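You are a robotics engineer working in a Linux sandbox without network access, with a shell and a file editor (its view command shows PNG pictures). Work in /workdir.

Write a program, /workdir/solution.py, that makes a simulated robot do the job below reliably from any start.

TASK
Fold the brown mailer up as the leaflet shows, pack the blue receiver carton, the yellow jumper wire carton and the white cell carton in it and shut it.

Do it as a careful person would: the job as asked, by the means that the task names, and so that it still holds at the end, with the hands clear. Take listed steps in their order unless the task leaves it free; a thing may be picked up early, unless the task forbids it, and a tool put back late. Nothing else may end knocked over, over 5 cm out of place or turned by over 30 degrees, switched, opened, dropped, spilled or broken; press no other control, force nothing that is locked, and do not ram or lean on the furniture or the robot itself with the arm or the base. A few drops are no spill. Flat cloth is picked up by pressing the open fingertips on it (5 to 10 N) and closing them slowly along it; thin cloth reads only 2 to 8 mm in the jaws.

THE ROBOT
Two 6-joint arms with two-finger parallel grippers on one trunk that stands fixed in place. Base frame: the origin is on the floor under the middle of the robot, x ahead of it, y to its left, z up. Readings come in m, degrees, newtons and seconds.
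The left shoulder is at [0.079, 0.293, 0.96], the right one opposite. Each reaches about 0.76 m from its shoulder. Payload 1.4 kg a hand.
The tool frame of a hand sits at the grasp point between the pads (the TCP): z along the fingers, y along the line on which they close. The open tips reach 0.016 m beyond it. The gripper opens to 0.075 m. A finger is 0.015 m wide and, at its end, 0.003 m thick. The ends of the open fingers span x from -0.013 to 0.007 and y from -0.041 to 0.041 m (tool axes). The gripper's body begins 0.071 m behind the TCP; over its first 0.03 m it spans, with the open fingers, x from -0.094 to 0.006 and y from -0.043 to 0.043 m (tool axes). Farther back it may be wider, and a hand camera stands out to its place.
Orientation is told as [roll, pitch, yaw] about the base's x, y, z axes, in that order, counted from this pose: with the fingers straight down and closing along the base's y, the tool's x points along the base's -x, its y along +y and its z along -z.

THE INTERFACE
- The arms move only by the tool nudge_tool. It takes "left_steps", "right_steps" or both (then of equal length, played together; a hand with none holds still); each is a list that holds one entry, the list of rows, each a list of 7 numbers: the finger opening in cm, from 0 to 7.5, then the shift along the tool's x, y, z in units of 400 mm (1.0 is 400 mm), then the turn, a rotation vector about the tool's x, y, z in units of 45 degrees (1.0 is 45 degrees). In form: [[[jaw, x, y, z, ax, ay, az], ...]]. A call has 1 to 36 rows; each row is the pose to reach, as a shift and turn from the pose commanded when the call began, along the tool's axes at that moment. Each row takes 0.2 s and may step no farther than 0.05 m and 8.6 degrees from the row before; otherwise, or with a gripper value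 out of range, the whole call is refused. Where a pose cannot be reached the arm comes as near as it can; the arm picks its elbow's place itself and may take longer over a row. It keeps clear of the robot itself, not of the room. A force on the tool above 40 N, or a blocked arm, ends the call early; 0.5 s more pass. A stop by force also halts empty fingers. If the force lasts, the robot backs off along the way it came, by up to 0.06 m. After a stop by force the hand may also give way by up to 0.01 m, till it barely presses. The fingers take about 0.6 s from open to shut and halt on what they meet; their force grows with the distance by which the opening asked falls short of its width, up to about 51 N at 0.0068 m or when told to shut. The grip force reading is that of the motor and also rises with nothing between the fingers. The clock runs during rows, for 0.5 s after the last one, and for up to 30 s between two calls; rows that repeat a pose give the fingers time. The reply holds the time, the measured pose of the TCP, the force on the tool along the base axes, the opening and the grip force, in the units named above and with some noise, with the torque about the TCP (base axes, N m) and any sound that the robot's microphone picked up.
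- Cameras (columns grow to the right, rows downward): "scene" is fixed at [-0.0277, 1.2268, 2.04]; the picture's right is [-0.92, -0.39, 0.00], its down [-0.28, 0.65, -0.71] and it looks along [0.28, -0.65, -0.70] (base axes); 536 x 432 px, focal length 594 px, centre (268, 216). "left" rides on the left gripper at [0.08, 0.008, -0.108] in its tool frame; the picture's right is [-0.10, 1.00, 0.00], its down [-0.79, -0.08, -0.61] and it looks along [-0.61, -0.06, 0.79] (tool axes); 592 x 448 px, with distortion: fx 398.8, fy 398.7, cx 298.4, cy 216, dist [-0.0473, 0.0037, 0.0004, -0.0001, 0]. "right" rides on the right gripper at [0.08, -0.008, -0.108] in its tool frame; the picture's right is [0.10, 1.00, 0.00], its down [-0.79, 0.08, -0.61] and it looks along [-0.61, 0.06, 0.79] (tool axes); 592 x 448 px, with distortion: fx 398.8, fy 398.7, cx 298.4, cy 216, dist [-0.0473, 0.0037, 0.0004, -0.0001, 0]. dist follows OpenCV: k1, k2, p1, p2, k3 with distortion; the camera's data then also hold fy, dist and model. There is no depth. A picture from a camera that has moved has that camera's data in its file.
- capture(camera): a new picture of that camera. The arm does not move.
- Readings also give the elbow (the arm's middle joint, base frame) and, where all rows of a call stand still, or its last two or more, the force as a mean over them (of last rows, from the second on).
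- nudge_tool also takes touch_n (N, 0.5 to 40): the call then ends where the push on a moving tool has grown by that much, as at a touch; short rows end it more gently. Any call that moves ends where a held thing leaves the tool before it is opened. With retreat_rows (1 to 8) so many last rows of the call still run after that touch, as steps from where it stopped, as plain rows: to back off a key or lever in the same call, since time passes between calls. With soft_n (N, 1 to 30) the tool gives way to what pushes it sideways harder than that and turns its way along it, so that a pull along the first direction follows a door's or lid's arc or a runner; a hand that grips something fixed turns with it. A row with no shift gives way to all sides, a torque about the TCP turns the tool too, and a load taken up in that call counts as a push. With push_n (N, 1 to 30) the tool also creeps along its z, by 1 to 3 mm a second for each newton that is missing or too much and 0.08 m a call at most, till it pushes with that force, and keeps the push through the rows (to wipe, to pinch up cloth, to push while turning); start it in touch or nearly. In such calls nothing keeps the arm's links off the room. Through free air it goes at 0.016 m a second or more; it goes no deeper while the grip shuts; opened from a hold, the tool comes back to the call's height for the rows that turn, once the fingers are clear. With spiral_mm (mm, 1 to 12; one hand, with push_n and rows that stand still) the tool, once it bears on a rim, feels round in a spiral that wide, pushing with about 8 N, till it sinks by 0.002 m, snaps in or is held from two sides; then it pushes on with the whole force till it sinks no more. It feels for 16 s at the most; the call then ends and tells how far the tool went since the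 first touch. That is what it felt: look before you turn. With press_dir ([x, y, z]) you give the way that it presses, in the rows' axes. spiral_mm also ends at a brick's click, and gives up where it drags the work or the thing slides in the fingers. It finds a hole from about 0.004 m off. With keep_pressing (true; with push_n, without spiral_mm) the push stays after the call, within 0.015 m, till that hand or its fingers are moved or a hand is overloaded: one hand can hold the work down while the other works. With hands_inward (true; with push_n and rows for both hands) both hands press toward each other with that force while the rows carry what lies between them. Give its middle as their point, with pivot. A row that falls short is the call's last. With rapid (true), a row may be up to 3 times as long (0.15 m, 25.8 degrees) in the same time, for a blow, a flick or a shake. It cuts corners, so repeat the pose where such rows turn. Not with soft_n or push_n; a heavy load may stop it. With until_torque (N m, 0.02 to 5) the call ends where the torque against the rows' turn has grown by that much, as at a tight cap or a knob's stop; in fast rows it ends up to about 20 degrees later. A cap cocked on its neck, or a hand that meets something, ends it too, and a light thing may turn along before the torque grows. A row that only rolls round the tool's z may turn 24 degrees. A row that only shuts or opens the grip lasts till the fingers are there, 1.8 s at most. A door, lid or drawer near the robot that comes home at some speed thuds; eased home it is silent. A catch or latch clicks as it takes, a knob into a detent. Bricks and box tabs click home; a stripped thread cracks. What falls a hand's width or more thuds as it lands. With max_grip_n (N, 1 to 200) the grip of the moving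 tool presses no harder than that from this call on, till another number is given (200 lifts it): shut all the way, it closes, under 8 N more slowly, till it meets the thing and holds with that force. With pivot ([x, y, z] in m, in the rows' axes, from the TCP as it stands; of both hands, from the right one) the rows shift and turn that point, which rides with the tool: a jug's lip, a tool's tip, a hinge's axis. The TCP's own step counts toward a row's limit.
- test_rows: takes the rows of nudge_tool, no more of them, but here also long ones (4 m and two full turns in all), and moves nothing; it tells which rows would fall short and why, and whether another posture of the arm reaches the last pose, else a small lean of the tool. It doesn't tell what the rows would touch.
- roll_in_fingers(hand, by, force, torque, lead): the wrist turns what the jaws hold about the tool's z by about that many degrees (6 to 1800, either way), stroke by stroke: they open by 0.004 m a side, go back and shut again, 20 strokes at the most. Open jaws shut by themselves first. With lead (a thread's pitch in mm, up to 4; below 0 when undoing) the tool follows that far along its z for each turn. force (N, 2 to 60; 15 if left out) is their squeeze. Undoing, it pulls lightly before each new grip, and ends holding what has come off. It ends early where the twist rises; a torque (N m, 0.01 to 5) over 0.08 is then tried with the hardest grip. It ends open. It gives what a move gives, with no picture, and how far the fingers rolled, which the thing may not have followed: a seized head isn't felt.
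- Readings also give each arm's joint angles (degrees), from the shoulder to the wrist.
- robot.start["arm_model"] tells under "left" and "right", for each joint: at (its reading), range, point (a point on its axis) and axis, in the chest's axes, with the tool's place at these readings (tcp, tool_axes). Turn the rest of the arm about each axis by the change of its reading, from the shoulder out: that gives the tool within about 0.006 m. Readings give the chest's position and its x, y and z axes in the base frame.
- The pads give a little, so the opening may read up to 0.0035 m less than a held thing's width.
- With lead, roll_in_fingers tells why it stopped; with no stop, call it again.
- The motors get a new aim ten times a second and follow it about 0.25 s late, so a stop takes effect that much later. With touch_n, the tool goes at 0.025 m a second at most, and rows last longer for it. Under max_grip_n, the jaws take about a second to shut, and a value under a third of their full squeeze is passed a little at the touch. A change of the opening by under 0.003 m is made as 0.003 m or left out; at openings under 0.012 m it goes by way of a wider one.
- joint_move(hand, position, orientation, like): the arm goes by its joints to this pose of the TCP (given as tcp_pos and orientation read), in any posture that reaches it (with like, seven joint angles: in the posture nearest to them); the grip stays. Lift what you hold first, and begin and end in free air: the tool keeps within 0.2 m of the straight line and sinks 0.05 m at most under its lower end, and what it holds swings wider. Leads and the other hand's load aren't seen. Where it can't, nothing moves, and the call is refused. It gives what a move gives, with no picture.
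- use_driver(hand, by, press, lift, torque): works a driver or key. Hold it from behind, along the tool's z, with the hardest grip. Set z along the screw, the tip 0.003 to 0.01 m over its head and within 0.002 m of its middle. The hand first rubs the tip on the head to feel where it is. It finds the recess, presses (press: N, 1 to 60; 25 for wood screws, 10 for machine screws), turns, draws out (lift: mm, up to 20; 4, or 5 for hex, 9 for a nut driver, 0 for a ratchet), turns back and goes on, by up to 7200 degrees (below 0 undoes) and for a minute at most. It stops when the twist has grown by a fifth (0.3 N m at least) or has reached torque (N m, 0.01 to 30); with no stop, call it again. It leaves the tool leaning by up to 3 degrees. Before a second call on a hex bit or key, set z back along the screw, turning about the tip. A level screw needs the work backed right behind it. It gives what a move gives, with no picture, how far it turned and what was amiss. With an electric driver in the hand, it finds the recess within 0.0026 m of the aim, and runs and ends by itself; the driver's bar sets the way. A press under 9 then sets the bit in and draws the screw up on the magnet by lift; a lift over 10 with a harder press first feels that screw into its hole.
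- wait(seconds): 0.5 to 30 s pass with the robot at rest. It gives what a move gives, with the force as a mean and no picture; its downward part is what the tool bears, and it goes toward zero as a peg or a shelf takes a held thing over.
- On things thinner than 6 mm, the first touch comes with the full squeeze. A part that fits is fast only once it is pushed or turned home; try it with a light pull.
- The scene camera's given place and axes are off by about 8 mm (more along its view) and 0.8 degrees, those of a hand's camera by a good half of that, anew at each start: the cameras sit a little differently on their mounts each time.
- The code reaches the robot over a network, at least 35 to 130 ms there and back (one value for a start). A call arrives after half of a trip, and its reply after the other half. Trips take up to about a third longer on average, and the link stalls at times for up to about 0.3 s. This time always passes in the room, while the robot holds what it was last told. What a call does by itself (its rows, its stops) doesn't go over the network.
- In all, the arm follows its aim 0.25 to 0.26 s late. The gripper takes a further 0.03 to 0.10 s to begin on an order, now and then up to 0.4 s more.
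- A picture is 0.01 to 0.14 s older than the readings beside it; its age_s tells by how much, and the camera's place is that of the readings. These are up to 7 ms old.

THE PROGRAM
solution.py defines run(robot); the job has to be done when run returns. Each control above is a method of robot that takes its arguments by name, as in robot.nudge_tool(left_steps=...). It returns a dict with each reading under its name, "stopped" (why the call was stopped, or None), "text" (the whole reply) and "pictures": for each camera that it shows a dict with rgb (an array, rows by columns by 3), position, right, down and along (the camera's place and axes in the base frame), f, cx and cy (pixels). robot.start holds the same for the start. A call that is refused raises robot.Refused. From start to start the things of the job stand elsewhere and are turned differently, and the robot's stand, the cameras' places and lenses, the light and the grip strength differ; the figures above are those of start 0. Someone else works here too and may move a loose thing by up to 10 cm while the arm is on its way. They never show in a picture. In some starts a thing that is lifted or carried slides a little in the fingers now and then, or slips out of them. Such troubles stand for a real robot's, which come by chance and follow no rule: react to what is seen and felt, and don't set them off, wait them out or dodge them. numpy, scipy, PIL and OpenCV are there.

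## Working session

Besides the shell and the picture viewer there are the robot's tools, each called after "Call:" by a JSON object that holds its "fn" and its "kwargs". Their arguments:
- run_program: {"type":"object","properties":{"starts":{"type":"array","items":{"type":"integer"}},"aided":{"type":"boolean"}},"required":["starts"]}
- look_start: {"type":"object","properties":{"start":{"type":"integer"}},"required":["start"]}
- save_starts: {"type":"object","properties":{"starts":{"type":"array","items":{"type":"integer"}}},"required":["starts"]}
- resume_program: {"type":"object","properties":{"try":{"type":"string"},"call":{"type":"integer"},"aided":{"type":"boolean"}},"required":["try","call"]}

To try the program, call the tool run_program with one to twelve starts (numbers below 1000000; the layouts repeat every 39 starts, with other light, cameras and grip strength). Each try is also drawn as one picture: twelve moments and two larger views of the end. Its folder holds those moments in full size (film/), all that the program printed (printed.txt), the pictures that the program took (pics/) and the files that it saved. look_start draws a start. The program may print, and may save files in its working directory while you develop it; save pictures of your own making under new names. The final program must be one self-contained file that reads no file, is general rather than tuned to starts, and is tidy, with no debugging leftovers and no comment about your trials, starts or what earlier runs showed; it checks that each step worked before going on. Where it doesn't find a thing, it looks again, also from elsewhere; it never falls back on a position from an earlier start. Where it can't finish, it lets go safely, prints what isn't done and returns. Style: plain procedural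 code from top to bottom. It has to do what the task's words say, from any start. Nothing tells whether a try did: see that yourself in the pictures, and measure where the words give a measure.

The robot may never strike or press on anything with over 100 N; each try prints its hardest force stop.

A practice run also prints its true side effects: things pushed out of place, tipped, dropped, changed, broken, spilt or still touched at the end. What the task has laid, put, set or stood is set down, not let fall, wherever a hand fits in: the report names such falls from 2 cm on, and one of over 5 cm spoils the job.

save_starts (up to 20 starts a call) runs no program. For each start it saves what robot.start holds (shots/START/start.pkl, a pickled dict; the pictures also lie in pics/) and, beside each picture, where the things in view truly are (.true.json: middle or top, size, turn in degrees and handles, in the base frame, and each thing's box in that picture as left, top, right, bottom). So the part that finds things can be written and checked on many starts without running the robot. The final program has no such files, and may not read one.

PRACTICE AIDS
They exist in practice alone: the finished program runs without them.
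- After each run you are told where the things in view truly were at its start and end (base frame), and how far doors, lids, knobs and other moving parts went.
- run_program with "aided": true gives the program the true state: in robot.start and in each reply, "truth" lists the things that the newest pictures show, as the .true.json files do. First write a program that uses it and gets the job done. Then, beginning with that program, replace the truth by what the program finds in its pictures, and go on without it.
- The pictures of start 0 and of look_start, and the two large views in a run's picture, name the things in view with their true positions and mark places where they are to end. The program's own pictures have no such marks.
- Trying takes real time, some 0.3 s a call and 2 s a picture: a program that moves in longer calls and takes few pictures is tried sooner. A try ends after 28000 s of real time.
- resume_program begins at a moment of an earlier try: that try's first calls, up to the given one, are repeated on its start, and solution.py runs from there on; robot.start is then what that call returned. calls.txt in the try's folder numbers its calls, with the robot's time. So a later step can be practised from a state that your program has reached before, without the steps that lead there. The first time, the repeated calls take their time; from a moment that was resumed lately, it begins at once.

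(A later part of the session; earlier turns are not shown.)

```bash
cd /workdir && cat src/c_calib.py src/b_xcarton.py
```

```text
# ------------------------------------------------------------- calibration

def park_pose(hand):
    side = SIDE[hand]
    return tool((0.25, -0.36 * side, 0.93), yaw=15 * side)


def looking_pose(hand, target, distance, yaw, pitch, roll=0.0):
    """A pose from which the hand's camera has the target in the clear part of its picture."""
    camera = tool((0, 0, 0), yaw, pitch, roll) @ arms[hand]["mount"]
    sight = camera[:3, :3] @ unit([0, -0.2, 1])
    return tool(target - distance * sight - camera[:3, 3], yaw, pitch, roll)


def hand_corners(jaw=0.075):
    return np.vstack([GRIPPER_BODY, GRIPPER_CAMERA, *finger_corners(jaw)])


def survey(blank, count):
    """Pictures of the flat blank by each hand in turn, from postures that differ as much as they can."""
    views = []
    for hand in HANDS:
        middle = place(blank, BLANK_MIDDLE)
        target = middle + 0.04 * unit((arms[hand]["point"][0] - middle) * (1, 1, 0))
        poses = [looking_pose(hand, target, distance, bearing(hand, target) + yaw, pitch, roll) for distance in (0.27, 0.34)
                 for yaw in (-60, -30, 0, 30, 60) for pitch in (-25, -5, 15) for roll in (-25, 0, 25)]
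        corners = [place(pose, hand_corners()) for pose in poses]
        poses = [pose for pose, points in zip(poses, corners) if points[:, 2].min() > TABLE + 0.06 and points[:, 0].max() < 0.62
                 and (SIDE[hand] * points[:, 1]).max() < 0.22 and fits(hand, pose)]
        postures, used = np.array([solve(hand, pose) for pose in poses]), [view["q"] for view in world["views"] if view["name"] == hand]
        for _ in range(min(count, len(poses))):
            news = np.min([np.linalg.norm(postures - q, axis=1) for q in used or [arms[hand]["q"]]], axis=0)
            used.append(postures[news.argmax()])
            travel(hand, poses[news.argmax()], 0.075, rest=2)
            view = take(hand)
            if fit_camera(view, search_blank([view], blank)[0]):
                views.append(view)
        travel(hand, park_pose(hand))
    return views


def calibrate(views, blank):
    """Adds pictures of the blank at one place and fits that place, the joints' zero errors, the arms' stands and the
    cameras' mounts. An arm's stand is taken to make up for the zero errors under its shoulder. Tells whether all agrees."""
    def misses(values):
        backs, result = [np.linalg.inv(flat_frame(*row)) for row in values[30:].reshape(-1, 3)], []
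        for hand, part in zip(HANDS, values[:30].reshape(2, 15)):
            mount, shift = nudged(camera_mount(hand), part[6:12]), part[12:] - arms[hand]["shift"]
            left_over = place(forward(hand, usual[hand] + part[:6]) - forward(hand, usual[hand]), -TIP) + part[12:]
            result += [part[:6] / (0.013, 0.013, 0.015, 0.035, 0.035, 0.035), part[6:9] / 0.006, part[9:12] / 0.003,
                       left_over / 0.0015, (project(own[hand][0], tip_marks, mount) - tips[hand]).ravel() / 0.5]
            for view in own[hand]:
                error = backs[view["blank"]] @ shifted(forward(hand, view["q"] + part[:6]), shift) @ mount @ view["sees"]
                result += [(place(error, middle) - middle) / 0.001, turn_of(error[:3, :3]) / 0.006]
        return np.concatenate(result)

    if min(sum(view["name"] == hand for view in views) for hand in HANDS) < 2:
        return False
    views = world["views"] + [dict(view, blank=len(world["blanks"])) for view in views]
    blanks = world["blanks"] + [np.r_[blank[:2, 3], heading(blank)]]
    own = {hand: [view for view in views if view["name"] == hand] for hand in HANDS}
    usual = {hand: solve(hand, tool((0.34, -0.32 * SIDE[hand], 0.81))) for hand in HANDS}
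    tips = {hand: fingertip_pixels(own[hand]) for hand in HANDS}
    tip_marks = np.array([(0.0047, side * (0.0375 + 0.0012), 0) for side in (-1, 1)])
    middle = np.array([0, 0.03, BOARD])
    fit = least_squares(misses, np.r_[np.zeros(30), np.ravel(blanks)], loss="soft_l1", f_scale=2.0, x_scale=0.01)
    log("calibrated", len(views), np.sqrt(np.mean(fit.fun ** 2)), np.abs(fit.fun).max(), fit.x[-3:])
    if np.abs(fit.fun).max() > 9:
        return False
    for hand, part in zip(HANDS, fit.x[:30].reshape(2, 15)):
        arm = arms[hand]
        log(hand, np.degrees(part[:6]), np.degrees(part[6:9]), part[9:] * 1000)
        arm.update(q=arm["q"] - arm["offset"] + part[:6], sent=shifted(arm["sent"], part[12:] - arm["shift"]))
        arm.update(offset=part[:6], mount=nudged(camera_mount(hand), part[6:12]), shift=part[12:], calibrated=True)
        arm["goal"] = forward(hand, arm["q"])
    world.update(box=flat_frame(*fit.x[-3:]), views=views, blanks=blanks)
    scene = take("scene")
    if fit_camera(scene, search_blank([scene], world["box"])[0], (5, 3, 2)):
        world["scene"] = world["box"] @ np.linalg.inv(scene["sees"])
    found_box()
    return True


def find_mailer():
    """Finds the flat blank and calibrates both arms and all cameras on it."""
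    for hand in HANDS:
        synchronise(hand)
    for ahead in (None, 0.4, 0.52, 0.32):
        move({hand: [park_pose(hand)] for hand in HANDS}, 0.2, 0.075, 2)
        views = [take(name) for name in ("scene", *HANDS)]
        for hand in HANDS if ahead else ():
            target = np.array([ahead, 0.1 - 0.06 * SIDE[hand], TABLE])
            travel(hand, looking_pose(hand, target, 0.36, bearing(hand, target), -5), rest=2)
            views.append(take(hand))
            travel(hand, park_pose(hand))
        blank, score = search_blank(views)
        log("search", score)
        if score > 0.25 and calibrate(survey(blank, 5), blank):
            return
    raise Unfinished("the flat mailer isn't found")


def calibrate_again():
    for hand in HANDS:
        travel(hand, park_pose(hand))
    return calibrate(survey(world["box"], 4), world["box"])
# ----------------------------------------------------- finding the cartons
# A carton's frame stands on the table under its middle, with x along its length.

CARTONS = {"blue": (0.062, 0.042, 0.017), "yellow": (0.070, 0.038, 0.016), "white": (0.050, 0.036, 0.018)}


def carton_planes(view, name):
    """An image that steps up by 1 or more into a carton of this colour, and one that is 1 on what such a top shows."""
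    red, green, blue = log_colours(view, 0.8)
    if name == "white":
        grey, tint = (red + green + blue) / 3, np.abs(cv2.blur(red - blue, (3, 3)))
        printed = cv2.blur(np.float32(cv2.morphologyEx(grey, cv2.MORPH_BLACKHAT, np.ones((9, 9))) > 0.15), (7, 7))
        return (grey - 2 * np.maximum(tint - 0.2, 0)) / 0.1, np.where(tint < 0.45, np.clip(printed * 10, 0.25, 2), -2.0)
    colour = blue - red if name == "blue" else np.minimum(red, green) - blue
    return colour / 0.3, np.where(colour > 0.7, 2.0, 0.0)


def match_carton(view, name, floor, middle, reach, cell, angles):
    """The best place for a carton on a floor round about a point, and the share of its outline that the picture shows."""
    length, width, height = CARTONS[name]
    half, count = np.round(np.array([width, length]) / 2 / cell).astype(int), round(reach / cell)
    near, far = max(1, round(0.0015 / cell)), round(0.004 / cell)
    margin = half.max() + far
    steps = cell * np.arange(-count - margin, count + margin + 1)
    plane, marks = carton_planes(view, name)
    best = (0.0, None)
    for angle in angles:
        pose = flat_frame(*middle, angle, floor)
        eye = place(np.linalg.inv(pose), view["pose"][:3, 3])
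        top, foot = (top_view(view, plane, steps, steps, z, pose) for z in (height, height * (name == "white")))
        score = 0
        for axis in (0, 1):
            for side in (1, -1):
                def falls(image):
                    fall = np.roll(image, side * near, axis) - np.maximum(*(np.roll(image, -side * k, axis) for k in (near, far)))
                    return np.nan_to_num(fall / (0.5 + np.abs(fall)))

                facing = np.expand_dims(side * (eye[1 - axis] - steps) > 0, 1 - axis)
                strip = (2 * half[1] + 1, 1) if axis == 0 else (1, 2 * half[0] + 1)
                score = score + np.roll(cv2.blur(np.where(facing, falls(foot), falls(top)), strip), -side * half[axis], axis) / 4
        inside = cv2.blur(np.nan_to_num(top_view(view, marks, steps, steps, height, pose)), tuple(2 * half[::-1] - 1))
        score = (score * np.clip(inside / 0.4, 0, 1))[margin:-margin, margin:-margin]
        _, value, _, (i, j) = cv2.minMaxLoc(score)
        if value > best[0]:
            best = value, pose @ frame(origin=(steps[margin + i], steps[margin + j], 0))
    return best


def spot_carton(view, name, middle, reach, floors=(TABLE,), least=0.55, swivel=90):
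    """A carton's pose from a picture, turned by at most swivel, on whichever of some floors its size fits best; or None."""
    def closer(floor):
        eye = view["pose"][:3, 3]
        spot = eye + (rough[:3, 3] - eye) * (floor - eye[2]) / (rough[2, 3] - eye[2])
        return match_carton(view, name, floor, spot[:2], 0.005, 0.0005, heading(rough) + np.radians(np.arange(-5, 6)))

    score, rough = match_carton(view, name, np.median(floors), middle, reach, 0.002, np.radians(np.arange(-swivel, swivel, 6)))
    if score < 0.6 * least:
        return None
    score, pose = max(map(closer, floors), key=lambda match: match[0])
    log("  carton", name, round(score, 2))
    return pose if score > least else None
```

```bash
cd /workdir; wc -l src/*.py; cat src/a_core.py; cat src/h_main.py
```

```text
   376 src/a_core.py
    43 src/b_0model.py
   203 src/b_vision.py
   189 src/b_wtrack.py
    61 src/b_xcarton.py
   106 src/c_calib.py
   340 src/d_fold.py
   276 src/e_sides.py
   379 src/f_pack.py
   143 src/g_lid.py
    85 src/h_main.py
  2201 total
import re
from contextlib import suppress
from functools import lru_cache
from itertools import permutations

import numpy as np
import cv2
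from scipy.ndimage import map_coordinates
from scipy.optimize import least_squares
from scipy.spatial import ConvexHull
from scipy.spatial.distance import cdist
from scipy.spatial.transform import Rotation

HANDS = ("left", "right")
SIDE = {"left": -1, "right": 1}
TABLE = 0.740
BOARD = 0.003
TIP = np.array([0.0, 0.0, 0.016])
DOWN = np.diag([-1.0, 1.0, -1.0])
JOINTS = [0, 1, 3, 4, 5, 6]
STIFFNESS = np.array([80.0, 80.0, 80.0, 10.0, 10.0, 10.0])
FRICTION = np.radians([0.44, 1.47, 1.08, 1.28, 1.07, 1.02])
SAG = np.radians([0.0, -0.18, -0.18, 0.0, 0.0, 0.0])
X, Y, Z = np.eye(3)
GRIPPER_BODY = np.array([(x, y, z) for x in (-0.094, 0.008) for y in (-0.045, 0.045) for z in (-0.075, -0.107)])
GRIPPER_CAMERA = np.array([(x, y, z) for x in (0.072, 0.104) for y in (-0.022, 0.022) for z in (-0.12, -0.152)])

world = {}
arms = {}


class Unfinished(Exception):
    """A step that could not be done."""


class Hindered(Exception):
    """A move that ended before its goal."""


# ---------------------------------------------------------------- geometry

def turn(vector):
    """The rotation matrix of a rotation vector."""
    return cv2.Rodrigues(np.asarray(vector, float))[0]


def spin(axis, degrees):
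    return turn(np.asarray(axis, float) * np.radians(degrees))


def turn_of(matrix):
    return Rotation.from_matrix(matrix).as_rotvec()


def unit(vector):
    vector = np.asarray(vector, float)
    return vector / np.linalg.norm(vector, axis=-1, keepdims=True)


def frame(axes=np.eye(3), origin=(0, 0, 0)):
    result = np.eye(4)
    result[:3, :3] = axes
    result[:3, 3] = origin
    return result


def place(pose, points):
    return np.asarray(points, float) @ pose[:3, :3].T + pose[:3, 3]


def flat_frame(x, y, angle, z=TABLE):
    return frame(turn(Z * angle), (x, y, z))


def heading(pose):
    return np.arctan2(pose[1, 0], pose[0, 0])


def wrap(angle):
    return (angle + np.pi) % (2 * np.pi) - np.pi


def blend(a, b, share):
    step = turn_of(b[:3, :3] @ a[:3, :3].T)
    return frame(turn(step * share) @ a[:3, :3], a[:3, 3] + share * (b[:3, 3] - a[:3, 3]))


def gap(a, b):
    """Distance in m and angle in degrees between two poses."""
    return (np.linalg.norm(a[:3, 3] - b[:3, 3]),
            np.degrees(np.linalg.norm(turn_of(a[:3, :3] @ b[:3, :3].T))))


def shifted(pose, step):
    return frame(pose[:3, :3], pose[:3, 3] + step)


# -------------------------------------------------------------- kinematics

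def chain(hand, q):
    """A point and the direction of each joint's axis, and the pose of the fingertips, at the joint angles q."""
    arm = arms[hand]
    axes, origin = np.eye(3), arm["shift"]
    points, lines = np.empty((6, 3)), np.empty((6, 3))
    for i in range(6):
        point, line = arm["point"][i], arm["axis"][i]
        points[i], lines[i] = axes @ point + origin, axes @ line
        axes = axes @ turn(line * (q[i] - arm["at"][i]))
        origin = points[i] - axes @ point
    return points, lines, frame(axes, origin) @ arm["home"]


def forward(hand, q):
    return chain(hand, q)[2]


def jacobian_at(hand, q):
    points, lines, pose = chain(hand, q)
    return np.vstack([np.cross(lines, pose[:3, 3] - points).T, lines.T])


def inverse(hand, pose, q):
    """Joint angles near q for a pose of the fingertips, and by how much they miss it."""
    low, high = arms[hand]["range"].T
    weight = np.array([1, 1, 1, 0.1, 0.1, 0.1])
    q = np.array(q, float)
    for _ in range(40):
        now = forward(hand, q)
        error = weight * np.r_[pose[:3, 3] - now[:3, 3], turn_of(pose[:3, :3] @ now[:3, :3].T)]
        if np.linalg.norm(error) < 1e-5:
            break
        jacobian = jacobian_at(hand, q) * weight[:, None]
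        push = jacobian.T @ error
        jacobian[:, ((q <= low) & (push < 0)) | ((q >= high) & (push > 0))] = 0
        step = jacobian.T @ np.linalg.solve(jacobian @ jacobian.T + 1e-5 * np.eye(6), error)
        if np.abs(step).max() < 1e-6:
            break
        q = np.clip(q + step * min(1, 0.3 / np.abs(step).max()), low, high)
    return q, np.linalg.norm(error)


def read_pose(hand):
    reply = world["reply"]
    axes = Rotation.from_euler("xyz", reply[hand + "_orientation"], degrees=True).as_matrix() @ DOWN
    return frame(axes, reply[hand + "_tcp_pos"] + axes @ TIP + arms[hand]["shift"])


def read_joints(hand):
    q = np.radians(np.array(world["reply"][hand + "_joint angles"])[JOINTS])
    return inverse(hand, read_pose(hand), q)[0]


def true_pose(hand):
    """Where the fingertips are, by the readings and the calibration."""
    return forward(hand, read_joints(hand) + arms[hand]["offset"])


def set_up(robot):
    world.update(robot=robot, reply=robot.start, clicks=0, carrying=None, holder=None, rolled=[], cartons={}, packed={},
                 floor=0.0, angles={}, views=[], blanks=[])
    chest = np.array([0.0, 0.0, round(robot.start["chest position"][2], 3)])
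    for hand in HANDS:
        model = robot.start["arm_model"][hand]
        axes = Rotation.from_matrix(np.array(model["tool_axes"]).T).as_matrix()
        arms[hand] = arm = {
            "at": np.radians(np.array(model["at"])[JOINTS]),
            "range": np.radians(np.array(model["range"])[JOINTS]),
            "point": np.array(model["point"])[JOINTS] + chest,
            "axis": unit(np.array(model["axis"])[JOINTS]),
            "home": frame(axes, model["tcp"] + chest + axes @ TIP),
            "offset": np.zeros(6),
            "shift": np.zeros(3),
            "lead": np.zeros(6),
            "force": np.zeros(6),
            "jaw": 0.075,
            "mount": camera_mount(hand),
        }
        arm["q"] = read_joints(hand)
        arm["goal"] = arm["sent"] = forward(hand, arm["q"])


def camera_mount(hand):
    """The nominal pose of a hand's camera in the frame of the fingertips."""
    side = SIDE[hand]
    right, along = unit([0.1 * side, 1.0, 0.0]), unit([-0.6094, 0.0609 * side, 0.7905])
    axes = Rotation.from_matrix(np.array([right, np.cross(along, right), along]).T).as_matrix()
    return frame(axes, np.array([0.08, -0.008 * side, -0.108]) - TIP)


# ------------------------------------------------------------------ motion

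def play(aims, **options):
    """One call of rows (commanded pose, opening) for each moving hand; tells what cut it short, if anything."""
    to_tcp, steps = frame(origin=-TIP), {}
    for hand, rows in aims.items():
        back = np.linalg.inv(arms[hand]["sent"] @ to_tcp)
        steps[hand + "_steps"] = [[]]
        for pose, jaw in rows[:36]:
            step = back @ pose @ to_tcp
            row = np.r_[100 * jaw, step[:3, 3] / 0.4, turn_of(step[:3, :3]) / np.radians(45)]
            steps[hand + "_steps"][0].append(row.tolist())
            arms[hand]["sent"], arms[hand]["jaw"] = pose, jaw
    reply = world["reply"] = world["robot"].nudge_tool(**steps, **options)
    world["clicks"] += reply["text"].count("click")
    return reply["stopped"] or ("a pose was out of reach" if "out of reach" in reply["text"] else "")


def send(aims, **options):
    """Plays any number of rows. A stop also unloads the resting hand, which then gets its command again."""
    while any(aims.values()):
        aims, played = within_steps(aims), 36
        trouble = play(aims, **options)
        if trouble:
            resting = {hand: [(arms[hand]["sent"], arms[hand]["jaw"])] for hand in HANDS if hand not in aims}
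            for _ in range(3):
                if all([adopt_pose(hand) for hand in HANDS]):
                    break
            if resting and play(within_steps(resting)) or "left the tool" not in trouble or world["carrying"]:
                for hand in aims:
                    synchronise(hand)
                raise Hindered(trouble)
            played = max(1, int((re.findall(r"row (\d+)", trouble) or [1])[0]) - 1)
        aims = {hand: rows[played:] for hand, rows in aims.items()}


def adopt_pose(hand):
    """Makes the pose that the arm is commanded to known, by a joint move to where it stands; tells whether that ran through."""
    pose = arms[hand]["sent"] = forward(hand, read_joints(hand))
    angles = Rotation.from_matrix(pose[:3, :3] @ DOWN).as_euler("xyz", degrees=True)
    position = place(pose, -TIP) - arms[hand]["shift"]
    try:
        world["reply"] = world["robot"].joint_move(hand=hand, position=position.tolist(), orientation=angles.tolist(),
                                                   like=world["reply"][hand + "_joint angles"])
    except world["robot"].Refused:
        log("REFUSED joint move", hand)
        return True
    return not world["reply"]["stopped"]


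def synchronise(hand):
    """Gives up the arm's goal for the pose in which it stands."""
    arm = arms[hand]
    arm.update(q=read_joints(hand) + arm["offset"], lead=np.zeros(6), force=np.zeros(6))
    arm["goal"] = forward(hand, arm["q"])
    adopt_pose(hand)


def command(hand):
    """The pose to ask for, so that the soft joints come to rest at their goal and bear the wanted force."""
    arm = arms[hand]
    low, high = arm["range"].T
    strain = jacobian_at(hand, arm["q"]).T @ arm["force"] / STIFFNESS
    q = arm["q"] - arm["offset"] + arm["lead"] + SAG + strain
    return forward(hand, np.clip(q, low + 0.002, high - 0.002))


def plan(hand, stops, speed, jaw):
    """Rows through poses or (pose, force or wrench) pairs, with a lead on each joint that makes up for its friction."""
    arm = arms[hand]
    rows = []
    for stop in stops:
        pose, force = stop if isinstance(stop, tuple) else (stop, np.zeros(3))
        force = np.r_[force, np.zeros(6 - len(force))]
        begin, before = arm["goal"], arm["force"]
        distance, angle = gap(begin, pose)
        count = int(np.ceil(max(1, distance / (0.2 * speed) - 0.01, angle / 5.5, np.linalg.norm(force - before) / 3)))
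        for share in np.arange(1, count + 1) / count:
            q = inverse(hand, blend(begin, pose, share), arm["q"])[0]
            limit = np.maximum(FRICTION, np.abs(arm["lead"]))
            arm["lead"] = np.clip(arm["lead"] + 8 * (q - arm["q"]), -limit, limit)
            if np.abs(q - arm["q"]).max() > 1e-3:
                arm["lead"] = np.clip(arm["lead"], -FRICTION, FRICTION)
            arm["q"], arm["force"] = q, before + share * (force - before)
            rows.append((command(hand), jaw))
        arm["goal"] = pose
    return rows


def within_steps(aims):
    """Splits rows, for all hands alike, wherever one would step too far."""
    result = {hand: [] for hand in aims}
    last = {hand: arms[hand]["sent"] for hand in aims}
    for row in zip(*aims.values()):
        now = dict(zip(aims, row))
        parts = max(int(np.ceil((np.array(gap(last[hand], now[hand][0])) / (0.045, 8.0)).max())) for hand in aims)
        parts = max(parts, 1)
        for hand, (pose, jaw) in now.items():
            result[hand] += [(blend(last[hand], pose, (k + 1) / parts), jaw) for k in range(parts)]
            last[hand] = pose
    return result


def move(paths, speed=0.15, jaw=None, rest=0, **options):
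    """Takes the fingertips of one hand or both through lists of poses."""
    aims = {}
    for hand, poses in paths.items():
        opening = jaw.get(hand) if isinstance(jaw, dict) else jaw
        rows = plan(hand, poses, speed, arms[hand]["jaw"] if opening is None else opening)
        aims[hand] = rows
    count = max(len(rows) for rows in aims.values()) + rest
    send({hand: rows + rows[-1:] * (count - len(rows)) for hand, rows in aims.items()}, **options)


def go(hand, *poses, speed=0.2, jaw=None, rest=0):
    move({hand: list(poses)}, speed, jaw, rest)


def settle(*hands, within=0.0012):
    """Corrects what friction has left of a move through free air."""
    for _ in range(4):
        aims = {}
        for hand in hands:
            arm = arms[hand]
            if gap(true_pose(hand), forward(hand, arm["q"]))[0] < within:
                continue
            error = arm["q"] - arm["offset"] - read_joints(hand)
            held = (arm["lead"] + error) * np.sign(error)
            fresh = np.sign(error) * np.maximum(held, 0.85 * FRICTION)
            arm["lead"] = np.where(np.abs(error) > np.radians(0.1), fresh, arm["lead"] * 0.8)
            aims[hand] = [(command(hand), arm["jaw"])] * 3
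        if not aims:
            return
        send(aims)


def tool(position, yaw=0.0, pitch=0.0, roll=0.0):
    """A pose of the fingertips: straight down, then rolled, pitched and turned."""
    return frame(spin(Z, yaw) @ spin(Y, pitch) @ spin(X, roll) @ DOWN, position)


def bearing(hand, point):
    base = arms[hand]["point"][0]
    return np.degrees(np.arctan2(point[1] - base[1], point[0] - base[0]))


def solve(hand, pose, margin=3.0):
    """Joint angles for a pose that keep clear of the joints' limits, or None."""
    low, high = arms[hand]["range"].T
    for twist in (0.0, 1.5, -1.5):
        q, miss = inverse(hand, pose, np.array([np.radians(bearing(hand, pose[:3, 3])), 0.6, 1.6, 0.9, 1.57, twist]))
        if miss < 1e-4 and np.minimum(q - low, high - q).min() > np.radians(margin):
            return q
    return None


def fits(hand, pose, margin=8.0):
    """Whether the arm reaches a pose with room to spare and the gripper stays clear of the robot's own shelf."""
    corners = place(pose, np.vstack([GRIPPER_BODY, GRIPPER_CAMERA]))
    return bool(np.all((corners[:, 0] > 0.18) | (corners[:, 2] > 0.9) & (corners[:, 0] > 0.13))) and solve(hand, pose, margin) is not None


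def joint_path(hand, begin, pose):
    """Poses from the joint angles begin to a pose, each joint turning evenly, no lower than the straight line."""
    end = solve(hand, pose, 0.5)
    if end is None:
        raise Hindered("a pose was out of reach")
    shares = np.linspace(0, 1, 2 + int(np.abs(end - begin).max() / 0.1))[1:]
    poses = [forward(hand, begin + (end - begin) * share) for share in shares]
    for stop, share in zip(poses, shares):
        stop[2, 3] = max(stop[2, 3], forward(hand, begin)[2, 3] * (1 - share) + pose[2, 3] * share)
    return poses


def follow(hand, path, speed, jaw, rest):
    """A move through free air. Where the arm ends far from its goal, it gets its command anew."""
    go(hand, *path, speed=speed, jaw=jaw, rest=rest)
    arm = arms[hand]
    if np.abs(read_joints(hand) + arm["offset"] - arm["q"]).max() > np.radians(2.5):
        log("ASTRAY", hand, np.degrees(read_joints(hand) + arm["offset"] - arm["q"]).round(1))
        row = arm["sent"], arm["jaw"]
        adopt_pose(hand)
        send({hand: [row] * 3})


def travel(hand, pose, jaw=None, rest=0):
    follow(hand, joint_path(hand, arms[hand]["q"], pose), 0.25, jaw, rest)
# ------------------------------------------------------------------ the job

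def choose_place():
    """Keeps the work within the stretch of table on which the things lie."""
    outline = outline_at(world["box"])
    corners = np.vstack([footprint(name, pose) for name, pose in world["cartons"].items()])
    world["near"] = min(walls_outline()[:, 0].min(), corners[:, 0].min())
    world["far"] = max(outline[:, 0].max(), corners[:, 0].max(), 0.62)
    world["right"] = min(-0.15, min(pose[1, 3] for pose in world["cartons"].values()))
    world["place"] = np.array([np.clip(world["far"] - 0.235, 0.4, 0.43), 0.13])


def find_things():
    find_mailer()
    find_cartons(*CARTONS)
    choose_place()


def lay_out_blank():
    """Brings the blank to the work place and refines the calibration there."""
    for _ in range(3):
        place_blank()
        if calibrate_again():
            return
        stand_by(*HANDS)
        look("right")


def raise_walls():
    stand_by(*HANDS)
    work("left", raise_back_wall, ("back",), 70)
    checkpoint("back")
    work("right", raise_front_wall, ("front", "back"), 72)


def fold_lid_flaps():
    stand_by("left")
    look("left")
    for hand in ("right", "left"):
        work(hand, fold_wing, ("wing" + SIGN[hand], "lid"), 83)
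    checkpoint("wings")
    work("right", crease_tuck, ("tuck", "lid"), 35)


def clear_hands():
    for hand in HANDS:
        travel_round(hand, park_pose(hand), 0.075)


def give_up():
    """Lets go of the mailer, puts a carton in the hand back where it lay and takes the hands away."""
    if "place" not in world:
        return
    with suppress(Unfinished, Hindered, world["robot"].Refused):
        recover()
        if in_hand():
            travel_round("right", shifted(world["taken_at"], 0.09 * Z))
            pose = shifted(world["taken_at"], touch_down(world["taken_at"], 2.5) * Z)
            go("right", pose, jaw=CARTONS[world["carrying"]][1] + 0.015, rest=3)
            world["carrying"] = None
            go("right", shifted(pose, 0.09 * Z))
        clear_hands()


JOB = (("find the mailer and the cartons", find_things),
       ("slide the blank to the work place", lay_out_blank),
       ("raise the back and front walls", raise_walls),
       ("fold the right side", lambda: fold_side("right")),
       ("fold the left side", lambda: fold_side("left")),
       ("pack the cartons", pack),
       ("fold the lid's wings and tuck", fold_lid_flaps),
       ("shut the lid", lambda: work("left", shut_lid, ("lid", "tuck"), 90)),
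       ("park the hands", clear_hands))


def run(robot):
    set_up(robot)
    for number, (_, step) in enumerate(JOB):
        try:
            step()
        except (Unfinished, Hindered, robot.Refused) as trouble:
            give_up()
            print(f"Stopped: {trouble}. Not done: " + "; ".join(name for name, _ in JOB[number:]) + ".")
            return
    print("The mailer is folded, packed and shut.")
```

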